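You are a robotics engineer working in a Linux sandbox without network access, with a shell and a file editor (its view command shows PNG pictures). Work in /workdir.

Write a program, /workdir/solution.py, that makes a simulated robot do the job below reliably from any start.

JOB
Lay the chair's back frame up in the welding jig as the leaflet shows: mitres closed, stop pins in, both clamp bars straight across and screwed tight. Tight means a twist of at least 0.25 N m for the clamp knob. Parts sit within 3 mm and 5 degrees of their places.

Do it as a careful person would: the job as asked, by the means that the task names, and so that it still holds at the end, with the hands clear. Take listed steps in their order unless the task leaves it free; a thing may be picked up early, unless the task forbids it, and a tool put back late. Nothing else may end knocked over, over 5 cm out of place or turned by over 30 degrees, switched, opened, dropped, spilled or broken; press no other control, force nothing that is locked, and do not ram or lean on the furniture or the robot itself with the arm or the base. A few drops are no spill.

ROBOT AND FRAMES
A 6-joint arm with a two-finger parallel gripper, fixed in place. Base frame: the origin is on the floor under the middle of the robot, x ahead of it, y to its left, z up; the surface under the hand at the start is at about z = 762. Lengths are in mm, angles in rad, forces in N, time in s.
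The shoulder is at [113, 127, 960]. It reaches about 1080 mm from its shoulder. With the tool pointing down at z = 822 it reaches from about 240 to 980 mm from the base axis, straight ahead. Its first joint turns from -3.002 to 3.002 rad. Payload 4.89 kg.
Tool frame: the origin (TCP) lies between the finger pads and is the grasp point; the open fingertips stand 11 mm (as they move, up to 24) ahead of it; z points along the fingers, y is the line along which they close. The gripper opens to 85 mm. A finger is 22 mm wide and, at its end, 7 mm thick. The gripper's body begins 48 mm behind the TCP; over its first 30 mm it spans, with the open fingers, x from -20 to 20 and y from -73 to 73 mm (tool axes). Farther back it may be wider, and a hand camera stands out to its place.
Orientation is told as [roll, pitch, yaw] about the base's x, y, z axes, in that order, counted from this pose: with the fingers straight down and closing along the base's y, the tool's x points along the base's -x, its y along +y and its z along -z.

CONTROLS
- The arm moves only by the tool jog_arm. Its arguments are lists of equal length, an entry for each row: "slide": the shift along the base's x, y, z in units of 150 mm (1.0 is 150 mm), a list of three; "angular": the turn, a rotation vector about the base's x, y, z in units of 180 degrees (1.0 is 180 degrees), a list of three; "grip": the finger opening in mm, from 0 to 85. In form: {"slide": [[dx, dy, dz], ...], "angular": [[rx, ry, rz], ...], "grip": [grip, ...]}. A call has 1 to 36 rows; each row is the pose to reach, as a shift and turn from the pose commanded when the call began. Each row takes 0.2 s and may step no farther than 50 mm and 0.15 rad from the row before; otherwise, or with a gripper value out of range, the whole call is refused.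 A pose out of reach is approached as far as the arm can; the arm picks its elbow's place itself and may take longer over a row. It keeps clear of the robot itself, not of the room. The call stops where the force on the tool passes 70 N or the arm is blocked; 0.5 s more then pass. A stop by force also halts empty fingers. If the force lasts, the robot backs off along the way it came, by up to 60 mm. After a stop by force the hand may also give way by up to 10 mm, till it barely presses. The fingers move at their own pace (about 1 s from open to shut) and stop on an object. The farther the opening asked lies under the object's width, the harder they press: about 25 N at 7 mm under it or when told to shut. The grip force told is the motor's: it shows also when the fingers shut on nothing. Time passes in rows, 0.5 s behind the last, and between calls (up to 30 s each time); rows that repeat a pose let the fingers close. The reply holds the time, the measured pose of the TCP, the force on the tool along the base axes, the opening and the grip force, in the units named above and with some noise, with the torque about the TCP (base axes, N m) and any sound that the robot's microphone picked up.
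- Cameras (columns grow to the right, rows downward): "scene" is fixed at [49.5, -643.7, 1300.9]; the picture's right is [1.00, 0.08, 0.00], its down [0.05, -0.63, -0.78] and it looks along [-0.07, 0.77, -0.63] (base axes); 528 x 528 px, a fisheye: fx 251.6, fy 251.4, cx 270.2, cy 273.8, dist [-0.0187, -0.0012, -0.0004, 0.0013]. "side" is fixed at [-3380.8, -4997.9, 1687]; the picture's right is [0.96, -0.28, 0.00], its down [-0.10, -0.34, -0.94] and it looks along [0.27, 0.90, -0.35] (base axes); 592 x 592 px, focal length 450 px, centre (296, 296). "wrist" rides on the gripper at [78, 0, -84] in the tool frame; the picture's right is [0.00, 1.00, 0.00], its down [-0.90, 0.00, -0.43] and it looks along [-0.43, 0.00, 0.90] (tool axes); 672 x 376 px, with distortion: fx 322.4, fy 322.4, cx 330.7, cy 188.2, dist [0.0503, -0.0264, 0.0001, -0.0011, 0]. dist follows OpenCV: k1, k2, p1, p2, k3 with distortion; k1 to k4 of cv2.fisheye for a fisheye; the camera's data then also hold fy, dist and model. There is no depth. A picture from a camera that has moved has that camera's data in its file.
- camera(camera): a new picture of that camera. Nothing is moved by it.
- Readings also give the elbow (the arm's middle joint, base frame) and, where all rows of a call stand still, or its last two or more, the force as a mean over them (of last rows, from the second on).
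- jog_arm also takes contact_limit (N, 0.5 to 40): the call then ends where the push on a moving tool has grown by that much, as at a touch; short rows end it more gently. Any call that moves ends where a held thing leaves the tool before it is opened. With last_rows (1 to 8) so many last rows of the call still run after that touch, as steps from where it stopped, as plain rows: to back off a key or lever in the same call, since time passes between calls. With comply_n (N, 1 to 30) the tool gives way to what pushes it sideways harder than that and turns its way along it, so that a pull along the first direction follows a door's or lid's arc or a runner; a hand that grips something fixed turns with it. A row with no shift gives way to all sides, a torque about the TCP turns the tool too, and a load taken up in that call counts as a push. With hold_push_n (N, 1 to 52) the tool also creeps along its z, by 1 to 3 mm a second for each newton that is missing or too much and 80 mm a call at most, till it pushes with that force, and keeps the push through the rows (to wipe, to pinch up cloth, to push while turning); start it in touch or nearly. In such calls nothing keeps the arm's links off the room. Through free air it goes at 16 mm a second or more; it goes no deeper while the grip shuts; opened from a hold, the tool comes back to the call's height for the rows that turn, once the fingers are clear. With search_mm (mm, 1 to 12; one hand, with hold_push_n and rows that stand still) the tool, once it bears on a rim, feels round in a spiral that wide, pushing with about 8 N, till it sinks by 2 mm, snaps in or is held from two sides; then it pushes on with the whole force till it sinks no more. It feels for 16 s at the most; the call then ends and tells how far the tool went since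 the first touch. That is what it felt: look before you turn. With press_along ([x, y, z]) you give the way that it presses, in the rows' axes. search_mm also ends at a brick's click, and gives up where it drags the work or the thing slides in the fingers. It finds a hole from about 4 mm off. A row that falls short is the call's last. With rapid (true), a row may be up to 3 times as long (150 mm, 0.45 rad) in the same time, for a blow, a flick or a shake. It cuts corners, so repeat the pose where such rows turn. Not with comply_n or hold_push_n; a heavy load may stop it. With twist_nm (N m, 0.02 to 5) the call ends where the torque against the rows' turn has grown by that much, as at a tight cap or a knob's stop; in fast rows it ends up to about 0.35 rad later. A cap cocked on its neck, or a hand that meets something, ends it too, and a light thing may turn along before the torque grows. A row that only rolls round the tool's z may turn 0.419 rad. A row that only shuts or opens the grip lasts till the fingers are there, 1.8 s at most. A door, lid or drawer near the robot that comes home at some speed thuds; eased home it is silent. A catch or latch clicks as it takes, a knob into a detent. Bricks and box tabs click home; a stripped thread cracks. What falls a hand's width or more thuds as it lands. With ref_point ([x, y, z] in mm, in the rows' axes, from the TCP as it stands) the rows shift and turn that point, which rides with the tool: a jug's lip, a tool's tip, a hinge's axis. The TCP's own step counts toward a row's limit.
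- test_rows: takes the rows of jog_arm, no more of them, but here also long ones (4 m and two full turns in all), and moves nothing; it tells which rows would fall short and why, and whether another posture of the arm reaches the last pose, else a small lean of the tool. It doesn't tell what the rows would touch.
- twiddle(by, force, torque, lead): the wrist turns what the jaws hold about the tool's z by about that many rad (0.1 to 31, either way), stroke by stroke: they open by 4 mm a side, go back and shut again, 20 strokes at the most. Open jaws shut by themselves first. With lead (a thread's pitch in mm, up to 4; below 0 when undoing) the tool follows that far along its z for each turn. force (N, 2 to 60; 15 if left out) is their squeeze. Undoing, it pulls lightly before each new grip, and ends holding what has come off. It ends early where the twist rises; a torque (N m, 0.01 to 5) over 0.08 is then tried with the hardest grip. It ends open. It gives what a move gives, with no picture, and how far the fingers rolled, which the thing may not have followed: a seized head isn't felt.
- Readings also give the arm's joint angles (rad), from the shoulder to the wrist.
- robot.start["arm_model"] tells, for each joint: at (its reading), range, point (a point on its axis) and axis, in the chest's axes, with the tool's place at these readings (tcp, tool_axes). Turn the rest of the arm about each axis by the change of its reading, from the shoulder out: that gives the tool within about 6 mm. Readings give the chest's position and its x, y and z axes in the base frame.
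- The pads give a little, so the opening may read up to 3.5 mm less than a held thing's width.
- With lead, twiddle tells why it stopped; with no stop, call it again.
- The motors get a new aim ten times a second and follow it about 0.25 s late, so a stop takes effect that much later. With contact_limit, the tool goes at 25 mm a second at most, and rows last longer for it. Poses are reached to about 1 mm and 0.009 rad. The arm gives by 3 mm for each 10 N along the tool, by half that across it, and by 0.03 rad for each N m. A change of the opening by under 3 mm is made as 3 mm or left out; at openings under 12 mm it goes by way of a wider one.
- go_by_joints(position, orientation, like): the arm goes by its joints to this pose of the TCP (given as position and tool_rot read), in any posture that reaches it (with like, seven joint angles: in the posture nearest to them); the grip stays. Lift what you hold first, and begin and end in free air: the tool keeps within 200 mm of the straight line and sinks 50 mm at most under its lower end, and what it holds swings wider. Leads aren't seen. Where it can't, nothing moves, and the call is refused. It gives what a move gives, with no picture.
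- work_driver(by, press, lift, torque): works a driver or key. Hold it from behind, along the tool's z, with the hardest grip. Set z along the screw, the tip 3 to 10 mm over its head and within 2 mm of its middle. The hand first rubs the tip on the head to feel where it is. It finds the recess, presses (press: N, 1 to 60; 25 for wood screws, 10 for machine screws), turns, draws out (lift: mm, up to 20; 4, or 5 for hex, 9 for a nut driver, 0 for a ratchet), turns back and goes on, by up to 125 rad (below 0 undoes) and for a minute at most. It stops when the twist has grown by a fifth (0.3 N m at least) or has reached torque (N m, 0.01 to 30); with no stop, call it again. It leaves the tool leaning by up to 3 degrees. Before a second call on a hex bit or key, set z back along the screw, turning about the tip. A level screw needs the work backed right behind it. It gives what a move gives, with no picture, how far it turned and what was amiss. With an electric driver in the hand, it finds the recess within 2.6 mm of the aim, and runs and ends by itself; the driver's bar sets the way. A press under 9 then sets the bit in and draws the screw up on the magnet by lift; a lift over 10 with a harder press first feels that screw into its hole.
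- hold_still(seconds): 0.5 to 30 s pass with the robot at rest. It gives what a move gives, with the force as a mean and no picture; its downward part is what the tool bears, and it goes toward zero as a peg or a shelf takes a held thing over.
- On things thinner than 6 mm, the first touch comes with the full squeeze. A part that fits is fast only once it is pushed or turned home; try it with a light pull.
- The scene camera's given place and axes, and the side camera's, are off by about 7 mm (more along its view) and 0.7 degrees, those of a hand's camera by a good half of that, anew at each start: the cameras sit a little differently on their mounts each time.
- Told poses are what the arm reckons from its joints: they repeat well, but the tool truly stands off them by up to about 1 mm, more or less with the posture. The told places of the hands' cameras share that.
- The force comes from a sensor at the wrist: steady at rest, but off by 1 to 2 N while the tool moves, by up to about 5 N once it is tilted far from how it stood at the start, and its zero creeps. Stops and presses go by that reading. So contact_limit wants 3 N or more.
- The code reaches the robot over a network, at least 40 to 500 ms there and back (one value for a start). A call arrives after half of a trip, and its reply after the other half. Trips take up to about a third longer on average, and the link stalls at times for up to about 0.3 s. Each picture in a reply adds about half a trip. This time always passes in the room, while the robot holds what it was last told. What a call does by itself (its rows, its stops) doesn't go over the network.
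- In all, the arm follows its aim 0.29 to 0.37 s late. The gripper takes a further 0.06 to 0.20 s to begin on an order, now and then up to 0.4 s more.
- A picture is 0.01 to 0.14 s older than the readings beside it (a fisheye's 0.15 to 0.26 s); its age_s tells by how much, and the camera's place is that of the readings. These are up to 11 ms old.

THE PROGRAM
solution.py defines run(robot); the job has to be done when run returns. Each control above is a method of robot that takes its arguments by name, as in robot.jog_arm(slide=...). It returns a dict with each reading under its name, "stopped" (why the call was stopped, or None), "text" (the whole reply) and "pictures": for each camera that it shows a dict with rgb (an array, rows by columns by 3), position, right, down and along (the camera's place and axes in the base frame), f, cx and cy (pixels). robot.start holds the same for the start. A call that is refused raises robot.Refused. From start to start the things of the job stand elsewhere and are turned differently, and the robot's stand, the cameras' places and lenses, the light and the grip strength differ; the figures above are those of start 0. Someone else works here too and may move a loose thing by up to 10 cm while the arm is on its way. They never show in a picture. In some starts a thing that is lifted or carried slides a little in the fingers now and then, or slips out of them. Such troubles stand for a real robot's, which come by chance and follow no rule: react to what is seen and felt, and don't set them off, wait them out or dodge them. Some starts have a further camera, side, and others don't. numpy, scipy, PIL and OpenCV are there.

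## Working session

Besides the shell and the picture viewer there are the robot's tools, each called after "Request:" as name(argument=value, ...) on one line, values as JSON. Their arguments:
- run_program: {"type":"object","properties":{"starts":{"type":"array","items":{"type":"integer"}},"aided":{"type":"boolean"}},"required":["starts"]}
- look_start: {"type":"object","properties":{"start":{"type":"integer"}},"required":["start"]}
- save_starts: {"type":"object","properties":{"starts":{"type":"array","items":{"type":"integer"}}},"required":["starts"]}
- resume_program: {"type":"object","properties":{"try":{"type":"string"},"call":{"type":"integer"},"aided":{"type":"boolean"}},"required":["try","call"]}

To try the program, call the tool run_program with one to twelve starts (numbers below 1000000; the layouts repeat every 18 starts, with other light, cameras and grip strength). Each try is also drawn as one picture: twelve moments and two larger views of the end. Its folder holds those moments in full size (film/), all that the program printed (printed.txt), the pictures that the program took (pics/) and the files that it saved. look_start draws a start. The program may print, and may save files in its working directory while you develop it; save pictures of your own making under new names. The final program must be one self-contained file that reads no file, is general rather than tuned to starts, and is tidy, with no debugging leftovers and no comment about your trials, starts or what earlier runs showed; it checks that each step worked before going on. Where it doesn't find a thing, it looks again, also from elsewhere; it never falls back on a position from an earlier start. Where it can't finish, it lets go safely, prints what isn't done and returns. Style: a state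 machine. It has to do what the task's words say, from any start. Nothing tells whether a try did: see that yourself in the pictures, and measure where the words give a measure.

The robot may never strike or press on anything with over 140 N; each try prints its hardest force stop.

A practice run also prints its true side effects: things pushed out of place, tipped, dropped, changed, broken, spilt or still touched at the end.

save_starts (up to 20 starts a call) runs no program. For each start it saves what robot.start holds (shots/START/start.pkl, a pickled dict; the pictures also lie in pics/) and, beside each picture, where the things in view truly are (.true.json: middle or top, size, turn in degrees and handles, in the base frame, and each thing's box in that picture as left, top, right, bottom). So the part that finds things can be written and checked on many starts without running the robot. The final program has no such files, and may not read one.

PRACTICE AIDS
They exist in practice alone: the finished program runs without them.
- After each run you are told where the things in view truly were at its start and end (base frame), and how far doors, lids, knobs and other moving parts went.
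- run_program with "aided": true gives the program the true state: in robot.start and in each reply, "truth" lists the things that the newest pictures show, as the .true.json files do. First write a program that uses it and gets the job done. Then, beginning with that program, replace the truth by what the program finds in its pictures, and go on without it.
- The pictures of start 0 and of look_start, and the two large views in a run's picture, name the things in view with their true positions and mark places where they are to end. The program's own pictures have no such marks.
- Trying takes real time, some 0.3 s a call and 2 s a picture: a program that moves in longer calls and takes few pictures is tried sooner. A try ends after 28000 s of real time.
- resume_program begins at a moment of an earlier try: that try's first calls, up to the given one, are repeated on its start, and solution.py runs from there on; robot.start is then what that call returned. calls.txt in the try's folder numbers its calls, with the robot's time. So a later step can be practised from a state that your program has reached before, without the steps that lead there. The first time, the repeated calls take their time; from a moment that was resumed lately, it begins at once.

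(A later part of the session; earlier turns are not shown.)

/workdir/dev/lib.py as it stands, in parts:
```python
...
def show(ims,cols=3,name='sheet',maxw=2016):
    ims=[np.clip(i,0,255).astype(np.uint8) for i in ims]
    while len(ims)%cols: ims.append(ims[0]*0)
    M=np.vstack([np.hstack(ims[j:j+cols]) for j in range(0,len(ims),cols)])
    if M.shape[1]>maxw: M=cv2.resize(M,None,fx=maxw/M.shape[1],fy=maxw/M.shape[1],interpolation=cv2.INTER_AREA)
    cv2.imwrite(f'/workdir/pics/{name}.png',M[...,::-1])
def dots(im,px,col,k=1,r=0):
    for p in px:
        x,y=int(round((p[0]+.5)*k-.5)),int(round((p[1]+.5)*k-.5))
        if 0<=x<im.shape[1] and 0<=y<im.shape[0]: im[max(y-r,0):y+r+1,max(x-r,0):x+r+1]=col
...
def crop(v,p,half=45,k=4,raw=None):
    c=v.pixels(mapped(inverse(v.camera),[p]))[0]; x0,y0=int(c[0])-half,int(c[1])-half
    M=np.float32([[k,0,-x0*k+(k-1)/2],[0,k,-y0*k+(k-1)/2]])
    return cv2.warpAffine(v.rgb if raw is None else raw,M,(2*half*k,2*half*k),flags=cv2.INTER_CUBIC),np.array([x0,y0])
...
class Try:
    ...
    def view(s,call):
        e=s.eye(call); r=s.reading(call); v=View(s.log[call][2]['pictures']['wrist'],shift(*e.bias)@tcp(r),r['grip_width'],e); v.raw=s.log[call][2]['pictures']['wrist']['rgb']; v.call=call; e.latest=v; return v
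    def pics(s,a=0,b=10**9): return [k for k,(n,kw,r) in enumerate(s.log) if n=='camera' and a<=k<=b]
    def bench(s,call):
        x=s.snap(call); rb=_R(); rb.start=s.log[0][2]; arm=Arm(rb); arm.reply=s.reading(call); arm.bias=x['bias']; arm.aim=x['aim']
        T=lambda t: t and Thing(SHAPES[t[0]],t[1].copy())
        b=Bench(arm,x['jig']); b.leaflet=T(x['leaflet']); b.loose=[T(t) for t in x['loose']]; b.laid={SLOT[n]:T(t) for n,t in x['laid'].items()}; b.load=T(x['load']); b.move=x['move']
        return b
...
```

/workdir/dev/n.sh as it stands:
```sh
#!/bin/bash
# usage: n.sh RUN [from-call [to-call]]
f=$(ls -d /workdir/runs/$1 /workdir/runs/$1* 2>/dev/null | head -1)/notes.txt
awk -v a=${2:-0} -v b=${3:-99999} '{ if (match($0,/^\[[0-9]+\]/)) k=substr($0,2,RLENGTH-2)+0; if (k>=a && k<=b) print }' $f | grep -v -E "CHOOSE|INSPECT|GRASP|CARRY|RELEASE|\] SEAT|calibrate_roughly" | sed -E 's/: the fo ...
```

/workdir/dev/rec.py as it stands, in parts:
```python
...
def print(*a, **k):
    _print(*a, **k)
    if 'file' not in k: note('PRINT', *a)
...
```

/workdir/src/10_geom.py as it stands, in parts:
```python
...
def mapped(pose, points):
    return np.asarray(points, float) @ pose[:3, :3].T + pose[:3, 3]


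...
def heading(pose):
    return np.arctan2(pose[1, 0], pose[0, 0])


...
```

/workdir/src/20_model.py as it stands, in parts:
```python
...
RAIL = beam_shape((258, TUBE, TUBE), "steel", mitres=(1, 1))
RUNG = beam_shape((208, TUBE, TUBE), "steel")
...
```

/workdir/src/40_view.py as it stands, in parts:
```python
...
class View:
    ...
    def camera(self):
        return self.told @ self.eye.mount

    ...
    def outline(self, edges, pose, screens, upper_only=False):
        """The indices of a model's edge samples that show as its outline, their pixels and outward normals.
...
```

Request:
run_program(starts=[1,2,3,4,5,6], aided=true)

```text
start 1: the program ran to its end; ended at 606 s after 254 calls; force stops 0; side effects: frame rung0 is still touched; picture: runs/017_start1/film.png
truly, at the start (base frame, mm): long side tube middle [655.0, 480.0, 752.0], turned -3.0 degrees; long side tube middle [647.0, 403.0, 752.0], turned -2.0 degrees; mitred top rail middle [581.0, -190.0, 752.0], turned 0.0 degrees; short rung middle [807.0, 196.0, 752.0], turned -88.0 degrees; short rung middle [763.0, -73.0, 752.0], turned 95.0 degrees; short rung middle [530.0, -282.0, 752.0], turned -12.0 degrees; stop pin middle [854.0, -334.0, 766.0], turned 7.0 degrees; clamp bar middle [609.0, 603.0, 750.0], turned 153.0 degrees; stop pin middle [891.0, -325.0, 766.0], turned 92.0 degrees; clamp bar middle [639.0, -409.0, 750.0], turned -161.0 degrees; clamp knob middle [811.0, 627.0, 751.0], turned 26.0 degrees; clamp knob middle [873.0, -194.0, 751.0], turned -121.0 degrees
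truly, at the end (base frame, mm): long side tube middle [470.0, 100.0, 774.0], turned -90.0 degrees; long side tube middle [705.0, 99.0, 774.0], turned -90.0 degrees; mitred top rail middle [588.0, 327.0, 774.0], turned 0.0 degrees; short rung middle [588.0, 138.0, 892.0], turned -180.0 degrees; short rung middle [763.0, -73.0, 752.0], turned 95.0 degrees; short rung middle [588.0, 243.0, 774.0], turned 0.0 degrees; clamp bar middle [609.0, 603.0, 750.0], turned 153.0 degrees; clamp bar middle [639.0, -409.0, 750.0], turned -161.0 degrees; clamp knob middle [811.0, 627.0, 751.0], turned 26.0 degrees; clamp knob middle [873.0, -194.0, 751.0], turned -121.0 degrees; leaflet middle [965.0, 95.0, 873.0], turned -90.0 degrees
seat: the part stopped 22 mm over its place
seat: the part stopped 16 mm over its place
seat: the part stopped 25 mm over its place
seat: the part stopped 14 mm over its place
not done: ['middle rung', 'lower rung', 'near stop pin', 'far stop pin', 'upper clamp bar', 'lower clamp bar', 'upper clamp knob', 'lower clamp knob']

start 2: the program ran to its end; ended at 1515 s after 507 calls; force stops 0; side effects: none; picture: runs/017_start2/film.png
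truly, at the start (base frame, mm): long side tube middle [799.0, 510.0, 752.0], turned 180.0 degrees; long side tube middle [688.0, 306.0, 752.0], turned -8.0 degrees; mitred top rail middle [614.0, -318.0, 752.0], turned 3.0 degrees; short rung middle [832.0, 130.0, 752.0], turned -98.0 degrees; short rung middle [842.0, -110.0, 752.0], turned -91.0 degrees; short rung middle [626.0, -538.0, 752.0], turned 172.0 degrees; clamp bar middle [593.0, 390.0, 750.0], turned -2.0 degrees; stop pin middle [803.0, -123.0, 766.0], turned -5.0 degrees; clamp bar middle [614.0, -417.0, 750.0], turned -17.0 degrees; clamp knob middle [842.0, -506.0, 751.0], turned 64.0 degrees
truly, at the end (base frame, mm): long side tube middle [519.0, 0.0, 774.0], turned -90.0 degrees; long side tube middle [755.0, 0.0, 774.0], turned -90.0 degrees; mitred top rail middle [637.0, 228.0, 774.0], turned 0.0 degrees; short rung middle [638.0, -172.0, 774.0], turned 180.0 degrees; short rung middle [638.0, 37.0, 774.0], turned 0.0 degrees; short rung middle [638.0, 142.0, 774.0], turned 180.0 degrees; stop pin middle [755.0, -251.0, 770.0], turned -171.0 degrees; clamp bar middle [637.0, 90.0, 797.0], turned 0.0 degrees; stop pin middle [520.0, -251.0, 770.0], turned -78.0 degrees; clamp bar middle [637.0, -70.0, 797.0], turned 0.0 degrees; clamp knob middle [637.0, 90.0, 818.0], turned -141.0 degrees; clamp knob middle [637.0, -70.0, 818.0], turned 86.0 degrees; leaflet middle [983.0, 5.0, 873.0], turned -90.0 degrees; pin block middle [817.0, -350.0, 752.0], turned -90.0 degrees
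seat: the part stopped 31 mm over its place
done []

start 3: the program ran to its end; ended at 1347 s after 533 calls; force stops 0; side effects: none; picture: runs/017_start3/film.png
truly, at the start (base frame, mm): long side tube middle [757.0, 384.0, 752.0], turned -3.0 degrees; long side tube middle [760.0, 306.0, 752.0], turned -7.0 degrees; mitred top rail middle [647.0, -300.0, 752.0], turned 6.0 degrees; short rung middle [848.0, 124.0, 752.0], turned -75.0 degrees; short rung middle [846.0, -154.0, 752.0], turned -86.0 degrees; short rung middle [770.0, -502.0, 752.0], turned 9.0 degrees; stop pin middle [965.0, -320.0, 766.0], turned 162.0 degrees; clamp bar middle [635.0, 457.0, 750.0], turned 172.0 degrees; stop pin middle [626.0, -369.0, 766.0], turned 7.0 degrees; clamp bar middle [620.0, -418.0, 750.0], turned 0.0 degrees; clamp knob middle [919.0, -407.0, 751.0], turned -163.0 degrees
truly, at the end (base frame, mm): long side tube middle [520.0, -1.0, 774.0], turned -90.0 degrees; long side tube middle [755.0, 0.0, 774.0], turned -90.0 degrees; mitred top rail middle [636.0, 228.0, 774.0], turned 0.0 degrees; short rung middle [638.0, -172.0, 774.0], turned 0.0 degrees; short rung middle [638.0, 37.0, 774.0], turned 0.0 degrees; short rung middle [638.0, 143.0, 774.0], turned 0.0 degrees; stop pin middle [755.0, -250.0, 770.0], turned -121.0 degrees; clamp bar middle [637.0, 90.0, 797.0], turned 180.0 degrees; stop pin middle [520.0, -250.0, 770.0], turned -40.0 degrees; clamp bar middle [637.0, -70.0, 797.0], turned 0.0 degrees; clamp knob middle [637.0, 90.0, 818.0], turned -71.0 degrees; leaflet middle [1000.0, -50.0, 873.0], turned -91.0 degrees; pin block middle [817.0, -350.0, 752.0], turned -90.0 degrees
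seat: the part stopped 21 mm over its place
check: the upper clamp knob is not in its place
choose: no part is within reach for the lower clamp knob
choose: no part is within reach for the lower clamp knob
choose: no part is within reach for the lower clamp knob
choose: no part is within reach for the lower clamp knob
not done: ['lower clamp knob']

start 4: the program ran to its end; ended at 1172 s after 387 calls; force stops 0; side effects: none; picture: runs/017_start4/film.png
truly, at the start (base frame, mm): long side tube middle [651.0, 380.0, 752.0], turned -1.0 degrees; long side tube middle [719.0, 320.0, 752.0], turned -2.0 degrees; mitred top rail middle [591.0, -308.0, 752.0], turned 7.0 degrees; short rung middle [807.0, 118.0, 752.0], turned 105.0 degrees; short rung middle [796.0, -147.0, 752.0], turned -88.0 degrees; short rung middle [581.0, -425.0, 752.0], turned -1.0 degrees; stop pin middle [872.0, -472.0, 766.0], turned 3.0 degrees; clamp bar middle [543.0, 492.0, 750.0], turned -150.0 degrees; stop pin middle [599.0, -377.0, 766.0], turned -167.0 degrees; clamp bar middle [643.0, -485.0, 750.0], turned 3.0 degrees; clamp knob middle [785.0, 507.0, 751.0], turned -70.0 degrees; clamp knob middle [524.0, -547.0, 751.0], turned 75.0 degrees; leaflet middle [966.0, -20.0, 873.0], turned -90.0 degrees; pin block middle [767.0, -350.0, 752.0], turned -90.0 degrees
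truly, at the end (base frame, mm): long side tube middle [469.0, 0.0, 774.0], turned -90.0 degrees; long side tube middle [705.0, -1.0, 774.0], turned -90.0 degrees; mitred top rail middle [587.0, 227.0, 774.0], turned 0.0 degrees; short rung middle [588.0, -173.0, 774.0], turned 180.0 degrees; short rung middle [587.0, 38.0, 774.0], turned 0.0 degrees; short rung middle [587.0, 143.0, 774.0], turned 0.0 degrees; stop pin middle [704.0, -251.0, 770.0], turned 138.0 degrees; clamp bar middle [587.0, 90.0, 797.0], turned -180.0 degrees; stop pin middle [469.0, -251.0, 770.0], turned 145.0 degrees; clamp bar middle [586.0, -70.0, 797.0], turned 0.0 degrees; clamp knob middle [587.0, 90.0, 818.0], turned -49.0 degrees; clamp knob middle [587.0, -70.0, 818.0], turned 173.0 degrees; pin block middle [767.0, -350.0, 752.0], turned -90.0 degrees; leaflet middle [966.0, -20.0, 873.0], turned -90.0 degrees
seat: the part stopped 17 mm over its place
done []

start 5: the program ran to its end; ended at 1603 s after 607 calls; force stops 0; side effects: none; picture: runs/017_start5/film.png
truly, at the start (base frame, mm): long side tube middle [771.0, 324.0, 752.0], turned -176.0 degrees; long side tube middle [637.0, 247.0, 752.0], turned 0.0 degrees; mitred top rail middle [537.0, -369.0, 752.0], turned 2.0 degrees; short rung middle [803.0, 25.0, 752.0], turned -81.0 degrees; short rung middle [883.0, -320.0, 752.0], turned -179.0 degrees; short rung middle [553.0, -431.0, 752.0], turned -5.0 degrees; stop pin middle [787.0, -148.0, 750.0], turned -89.0 degrees; clamp bar middle [574.0, 395.0, 750.0], turned 0.0 degrees; stop pin middle [862.0, -411.0, 766.0], turned -139.0 degrees; clamp bar middle [598.0, -482.0, 750.0], turned -1.0 degrees; clamp knob middle [881.0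, 197.0, 751.0], turned -86.0 degrees; clamp knob middle [618.0, -581.0, 751.0], turned 157.0 degrees; leaflet middle [966.0, -70.0, 873.0], turned -90.0 degrees
truly, at the end (base frame, mm): long side tube middle [470.0, -50.0, 774.0], turned -90.0 degrees; long side tube middle [705.0, -50.0, 774.0], turned -90.0 degrees; mitred top rail middle [588.0, 178.0, 774.0], turned 0.0 degrees; short rung middle [588.0, -222.0, 774.0], turned 0.0 degrees; short rung middle [588.0, 93.0, 774.0], turned -180.0 degrees; short rung middle [588.0, -13.0, 774.0], turned 0.0 degrees; stop pin middle [704.0, -300.0, 770.0], turned 9.0 degrees; clamp bar middle [587.0, 40.0, 797.0], turned 0.0 degrees; stop pin middle [470.0, -301.0, 770.0], turned 170.0 degrees; clamp bar middle [588.0, -120.0, 797.0], turned -180.0 degrees; clamp knob middle [587.0, -120.0, 818.0], turned -12.0 degrees; clamp knob middle [587.0, 40.0, 818.0], turned 96.0 degrees; pin block middle [767.0, -400.0, 752.0], turned -90.0 degrees; leaflet middle [966.0, -70.0, 873.0], turned -90.0 degrees
seat: the part stopped 21 mm over its place
seat: the part stopped 9 mm over its place
seat: the part stopped 9 mm over its place
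seat: the part stopped 30 mm over its place
done []

start 6: the program ran to its end; ended at 1925 s after 756 calls; force stops 0; side effects: none; picture: runs/017_start6/film.png
truly, at the start (base frame, mm): long side tube middle [804.0, 387.0, 752.0], turned -2.0 degrees; long side tube middle [696.0, 310.0, 752.0], turned -3.0 degrees; mitred top rail middle [619.0, -323.0, 752.0], turned 5.0 degrees; short rung middle [912.0, 254.0, 752.0], turned -179.0 degrees; short rung middle [874.0, -268.0, 752.0], turned 89.0 degrees; short rung middle [560.0, -384.0, 752.0], turned 0.0 degrees; stop pin middle [838.0, -132.0, 766.0], turned -8.0 degrees; clamp bar middle [617.0, 489.0, 750.0], turned 7.0 degrees; stop pin middle [820.0, -210.0, 766.0], turned -10.0 degrees; clamp bar middle [605.0, -506.0, 750.0], turned 143.0 degrees; clamp knob middle [797.0, 510.0, 751.0], turned -122.0 degrees; clamp knob middle [807.0, -450.0, 751.0], turned -132.0 degrees
truly, at the end (base frame, mm): long side tube middle [519.0, -1.0, 774.0], turned -90.0 degrees; long side tube middle [755.0, -2.0, 774.0], turned -90.0 degrees; mitred top rail middle [638.0, 228.0, 774.0], turned 0.0 degrees; short rung middle [638.0, 142.0, 774.0], turned 180.0 degrees; short rung middle [637.0, -172.0, 774.0], turned 180.0 degrees; short rung middle [637.0, 38.0, 774.0], turned 0.0 degrees; stop pin middle [755.0, -251.0, 770.0], turned -76.0 degrees; clamp bar middle [637.0, -70.0, 797.0], turned 0.0 degrees; stop pin middle [519.0, -251.0, 770.0], turned -74.0 degrees; clamp bar middle [636.0, 90.0, 797.0], turned -180.0 degrees; clamp knob middle [637.0, -70.0, 818.0], turned -112.0 degrees; clamp knob middle [637.0, 90.0, 818.0], turned -50.0 degrees; pin block middle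 [817.0, -350.0, 752.0], turned -90.0 degrees; leaflet middle [1014.0, -15.0, 873.0], turned -90.0 degrees
done []
```

```bash
cd /workdir; dev/n.sh 017_start1 | grep -v -E "register|fit tube" | awk 'NR>12' | head -60 | cut -c1-200; for s in 2 3 4 5; do echo == $s; dev/n.sh 017_start$s | grep -B6 "PRINT seat" | cut -c1-170| grep -v register; done
```

```text
[81] CHECK 
[91] fit rail  n 528 a 0.92 s 0.80 [ 0.32 0.28 -0.13] [-0. -0. -2.]
[91] APPROACH rail -> None drag=True cost 5.2 lean 0.00 op 36 at [ 583.72 -191.61 753.61]
[93] fit rail  n 220 a 0.98 s 0.61 [0.61 0.03 0.39] [ 0. -1. 6.]
[96] DRAG 
[105] fit rail  n 528 a 0.90 s 0.69 [ 0.02 0.34 -0.04] [-0. -0. -0.]
[105] APPROACH rail -> top rail drag=False cost 1.4 lean 0.00 op 36 at [ 583.83 -209.26 753.57]
[107] fit rail  n 204 a 1.00 s 0.50 [-2.18 -0.86 0.22] [ 0. -0. 1.]
[113] ALIGN 
[116] fit rail fit_load n 84 a 1.00 s 0.23 [ 2.99 -0. -0.15] [ 0. -19. -0.]
[116] fit rail fit_load n 81 a 1.00 s 0.62 [ 2.86 0.03 -0.01] [-0. 0. 0.]
[118]  row 14 (contact) [556.8 326.8 790.9] F [-0.6 0.1 -1.3] T [-0.02 0.01 0.01] w 24.8 | 
[118] seat height -0.2
[121] CHECK 
[126] fit rail  n 470 a 0.77 s 0.72 [-0.92 0.37 -0.29] [-6. 2. 6.]
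[126] fit rail  n 492 a 0.78 s 0.77 [-0.03 0.46 -0. ] [-0. 0. 5.]
[131] fit rung  n 460 a 1.00 s 0.64 [ 0.53 -0.01 -0.08] [-0. -0. -3.]
[131] APPROACH rung -> upper rung drag=False cost 0.7 lean 0.00 op 42 at [ 531.6 -283.51 753.51]
[133] fit rung  n 201 a 1.00 s 0.51 [-1.36 -0.04 0.48] [0. 0. 3.]
[139] ALIGN 
[142] fit rung fit_load n 83 a 0.77 s 0.27 [ 1.76 0. -1.29] [-0. -2. -0.]
[142] fit rung fit_load n 81 a 0.78 s 0.28 [ 1.71 0.02 -0. ] [-0. 0. 0.]
[144]  row 15 (contact) [558.9 242.4 790.6] F [0.1 0.7 0.4] T [-0.06 0.22 0.02] w 24.8 | 
[144] seat height -0.9
[147] CHECK 
[152] fit rung  n 416 a 0.69 s 0.79 [-0.01 0.46 -0.31] [-11. -1. 3.]
[152] fit rung  n 416 a 0.68 s 0.82 [ 0.01 0.55 -0. ] [-0. -0. 2.]
[156] fit rung  n 460 a 1.00 s 0.71 [ 0.42 -0.34 0.08] [ 0. -0. -1.]
[156] APPROACH rung -> middle rung drag=False cost 0.9 lean 0.00 op 42 at [808.43 194.74 754.46]
[158] fit rung  n 201 a 1.00 s 0.52 [-0.47 -0.61 0.2 ] [ 0. 0. -1.]
[164] ALIGN 
[167] fit rung fit_load n 82 a 0.72 s 0.57 [ 0.91 -0. -1.06] [0. 0. 0.]
[167] fit rung fit_load n 79 a 0.74 s 0.52 [ 0.86 0.02 -0. ] [-0. 0. 0.]
[169]  row 7 (contact) [557. 137.2 812.8] F [-0.5 0.1 -2.8] T [0. 0.01 0.01] w 24.8 | 
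[169] PRINT seat: the part stopped 22 mm over its place
[169] seat height 21.7
[169] RECOVER 
[172] ALIGN 
[175] fit rung fit_load n 85 a 0.97 s 0.41 [-0.17 0.01 -0.11] [ -0. -16. 0.]
[175] fit rung fit_load n 80 a 0.95 s 0.50 [-0.17 -0. 0. ] [ 0. -0. -0.]
[177]  row 15 (contact) [557.8 459.6 769. ] F [-0.6 -0.6 -0.2] T [ 0.06 -0.39 -0.02] w 24.8 | 
[177] seat height 0.0
[185] fit rung  n 460 a 0.86 s 0.70 [ 0.65 0.67 -0.01] [0. 0. 5.]
[185] APPROACH rung -> middle rung drag=False cost 0.7 lean 0.00 op 42 at [589.64 459.7 754.12]
[187] fit rung  n 203 a 1.00 s 0.50 [-0.27 -0.81 0.12] [ 0. -0. -3.]
[192] ALIGN 
[195] fit rung fit_load n 82 a 0.65 s 0.59 [ 0.86 0.01 -0.54] [-0. 15. 0.]
[195] fit rung fit_load n 80 a 0.74 s 0.66 [ 0.82 0.03 -0. ] [-0. 0. 0.]
[197]  row 9 (contact) [557.3 136.9 807.6] F [ 0. -0.4 -2.1] T [0.07 0.08 0. ] w 24.8 | 
[197] PRINT seat: the part stopped 16 mm over its place
[197] seat height 16.0
[197] RECOVER 
[200] ALIGN 
[203] fit rung fit_load n 81 a 0.98 s 0.51 [-0.14 -0. -0.55] [ 0. -36. -0.]
[203] fit rung fit_load n 81 a 0.89 s 0.46 [-0.21 -0.02 -0. ] [ 0. 0. -0.]
[205]  row 15 (contact) [558.6 459.3 769. ] F [0.5 0.7 0.1] T [-0.09 0.19 0.01] w 24.8 | 
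[205] seat height -0.4
[213] fit rung  n 460 a 0.86 s 0.76 [ 0.76 0.6 -0.07] [ 0. -0. 5.]
[213] APPROACH rung -> middle rung drag=False cost 0.7 lean 0.00 op 42 at [589.76 459.64 754.05]
[215] fit rung  n 201 a 1.00 s 0.49 [-0.12 -0.95 0.09] [ 0. -0. -2.]
== 2
[282] fit bar  n 238 a 1.00 s 0.94 [0.25 0.05 0.02] [ 0. 1. -0.]
[287] ALIGN 
[290] fit bar fit_load n 109 a 1.00 s 0.83 [ 0.11 -0.01 2.77] [ 0. -33. -0.]
[290] fit bar fit_load n 110 a 1.00 s 0.36 [2.04 0.01 0. ] [-0. -0. 0.]
[292]  row 5 (contact) [664.8 -70.9 843.1] F [ 0.4 -0.1 -3.5] T [0.05 0.01 0. ] w 24.9 | 
[292] PRINT seat: the part stopped 31 mm over its place
== 3
[203] fit rung  n 201 a 1.00 s 0.54 [-0.22 -0.07 0.27] [-0. -0. -1.]
[209] ALIGN 
[212] fit rung fit_load n 82 a 0.65 s 0.94 [ 1.53 -0.01 -2.36] [ 0. -10. 0.]
[212] fit rung fit_load n 82 a 0.65 s 0.45 [ 1.4 0. -0.01] [-0. 0. 0.]
[214]  row 8 (contact) [ 605.2 -172.8 810.3] F [-0.3 0. -1.5] T [0.02 0.01 0.02] w 24.8 | 
[214] PRINT seat: the part stopped 21 mm over its place
== 4
[93] fit rail  n 199 a 1.00 s 0.51 [-0.62 0.05 0.02] [-0. 1. 10.]
[99] ALIGN 
[102] fit rail fit_load n 78 a 0.99 s 0.22 [-0.02 -0. -2.18] [ 0. 10. -0.]
[102] fit rail fit_load n 76 a 0.99 s 0.00 [-0.01 -0.01 -0. ] [ 0. 0. -0.]
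[104]  row 9 (contact) [553.3 227.3 806.4] F [-0.2 -0.4 -1.6] T [0.07 0.05 0. ] w 24.8 | 
[104] PRINT seat: the part stopped 17 mm over its place
== 5
[147] fit rung  n 215 a 1.00 s 0.52 [-0.87 -0.81 0.07] [ 0. -0. -9.]
[153] ALIGN 
[156] fit rung fit_load n 95 a 0.77 s 0.34 [ 1.5 0. -1.88] [ -0. -25. -0.]
[156] fit rung fit_load n 93 a 0.70 s 0.47 [ 1.4 -0.02 -0. ] [ 0. 0. -0.]
[158]  row 7 (contact) [555.6 92.8 810.6] F [-0.8 -0.2 -1.6] T [ 0.03 -0.06 -0.01] w 24.7 | 
[158] PRINT seat: the part stopped 21 mm over its place
--
[176] fit rung  n 215 a 1.00 s 0.51 [-0.75 -0.61 0.13] [ 0. -0. -6.]
[181] ALIGN 
[184] fit rung fit_load n 93 a 0.77 s 0.35 [ 1.2 0. -2.19] [ -0. -28. 0.]
[184] fit rung fit_load n 94 a 0.70 s 0.44 [ 1.09 -0.02 -0. ] [ 0. 0. -0.]
[186]  row 12 (contact) [556.6 92.7 798.2] F [-0.7 0.6 1.2] T [-0.08 -0.42 0.01] w 24.7 | 
[186] PRINT seat: the part stopped 9 mm over its place
--
[207] fit rung  n 215 a 1.00 s 0.51 [-0.84 -0.71 0.14] [ 0. -0. -5.]
[212] ALIGN 
[215] fit rung fit_load n 96 a 0.77 s 0.35 [ 1.28 0. -1.54] [ -0. -26. -0.]
[215] fit rung fit_load n 93 a 0.71 s 0.51 [ 1.2 -0.01 -0. ] [ 0. 0. -0.]
[217]  row 12 (contact) [556.3 93.1 798.2] F [-2.1 0.6 6.9] T [-0.04 0.36 -0.05] w 24.7 | 
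[217] PRINT seat: the part stopped 9 mm over its place
--
[416] fit bar  n 242 a 1.00 s 0.94 [0.06 0.08 0.43] [-0. 0. -0.]
[421] ALIGN 
[424] fit bar fit_load n 121 a 1.00 s 0.88 [ 0.49 -0. 1.82] [ -0. -43. 0.]
[424] fit bar fit_load n 126 a 1.00 s 0.39 [ 1.8 -0.01 0. ] [ 0. -0. 0.]
[426]  row 6 (contact) [ 614.5 -120. 845. ] F [-0.4 -0.1 -1.7] T [ 0.02 -0.1 0. ] w 24.7 | 
[426] PRINT seat: the part stopped 30 mm over its place
```

```bash
cd /workdir/dev; python3 - <<'EOF'
from lib import *
ims=[]
for run,c in (('017_start1',167),('017_start1',175),('017_start3',212),('017_start5',184),('017_start4',102),('017_start1',116)):
    t=Try(run); v=t.view(c); L=t.bench(c).load; P=v.hand@L.pose
    e=np.sign(L.pose[0,0])*(104 if L.shape is RUNG else 116)
    print(L.pose[:3,3], mapped(L.pose,(e,0,12.5*np.sign(P[2,2]))))
    im,o=crop(v,mapped(P,(e*0.93,0,12.5*np.sign(P[2,2]))),60,5,v.raw.astype(np.float32))
    i,at,n=v.outline(L.shape.edges,P,[],True); dots(im,at-o,(255,0,0),5,1); ims.append(im)
show(ims,3)
EOF
```

```text
[-31.54   0.    14.42] [72.47 -0.    2.  ]
[-30.68   0.02  14.42] [73.33  0.02  1.99]
[-32.49   0.    14.76] [71.5 -0.   2.2]
[-31.71  -0.    14.28] [72.29  0.    1.79]
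[-33.84   0.    14.56] [82.17  0.    2.24]
[-33.7   -0.    14.72] [82.32 -0.    2.39]
```

View /workdir/pics/sheet.png

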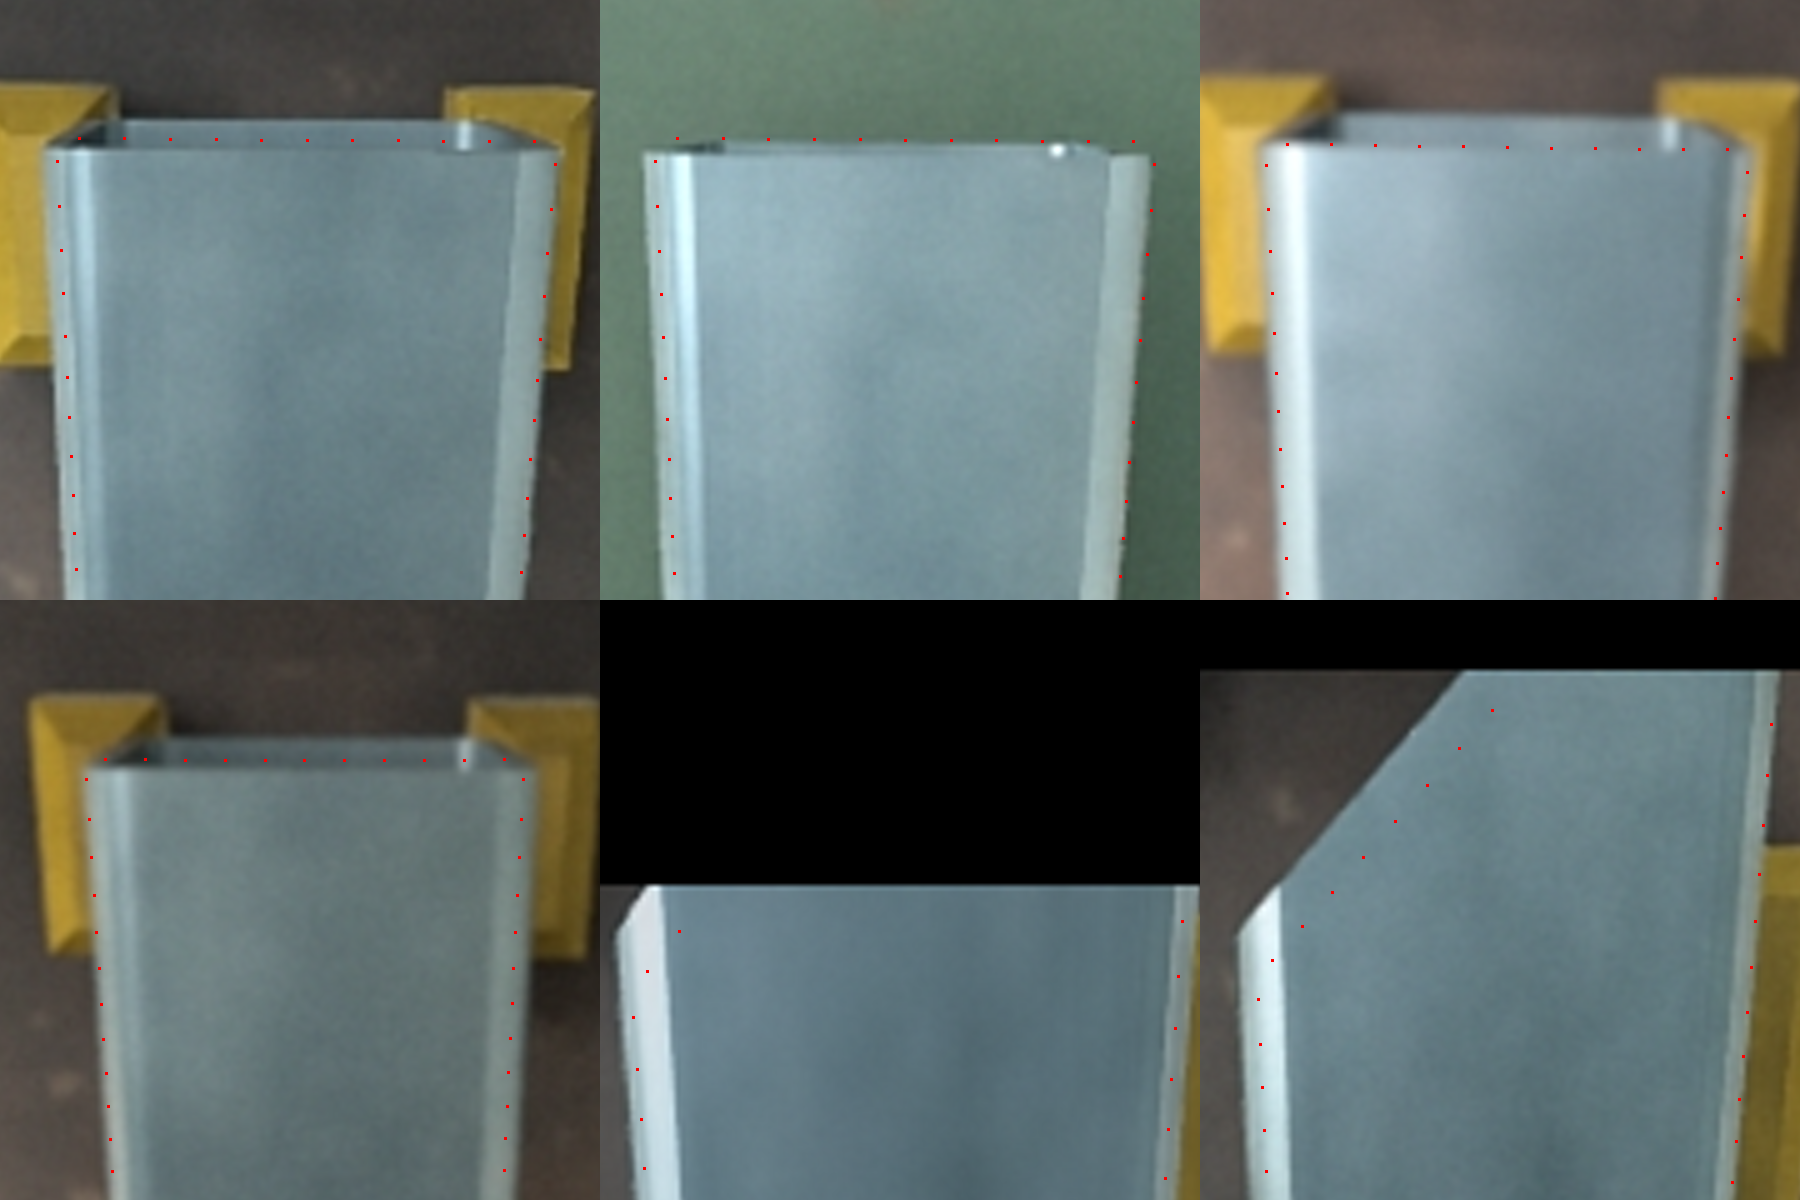

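```bash
cd /workdir/dev; python3 - <<'EOF'
from lib import *
ims=[]
t=Try('017_start1'); b=t.bench(107); print(b.jig[:3,3]); p=[x for x in b.loose if x.shape is RAIL][0]; print(p.position,heading(p.pose))
print([x for x in t.log[107][2]['truth'] if 'rail' in x['name']])
for c in t.pics(100,107):
    v=t.view(c); P=p.pose; print(c,v.camera[:3,3]-p.position)
    for e in (-116,116):
        im,o=crop(v,mapped(P,(e,0,12.5*np.sign(P[2,2]))),40,6,v.raw.astype(np.float32))
        i,at,n=v.outline(RAIL.edges,P,[],True); dots(im,at-o,(255,0,0),6,1); ims.append(im)
show(ims[0::2]+ims[1::2],3)
EOF
```

```text
[588.52  99.02 763.41]
[ 583.83 -209.26  753.57] 0.004354704479418712
[{'name': 'mitred top rail', 'centre': [581.0, -208.0, 752.0], 'size': [258.0, 25.0, 25.0], 'yaw': 0.0, 'tilt': 0, 'foot_top_z': [740.0, 765.0]}]
102 [  1.3  -81.03 194.2 ]
105 [  0.03  40.02 206.17]
107 [-110.74   -2.46  149.81]
```

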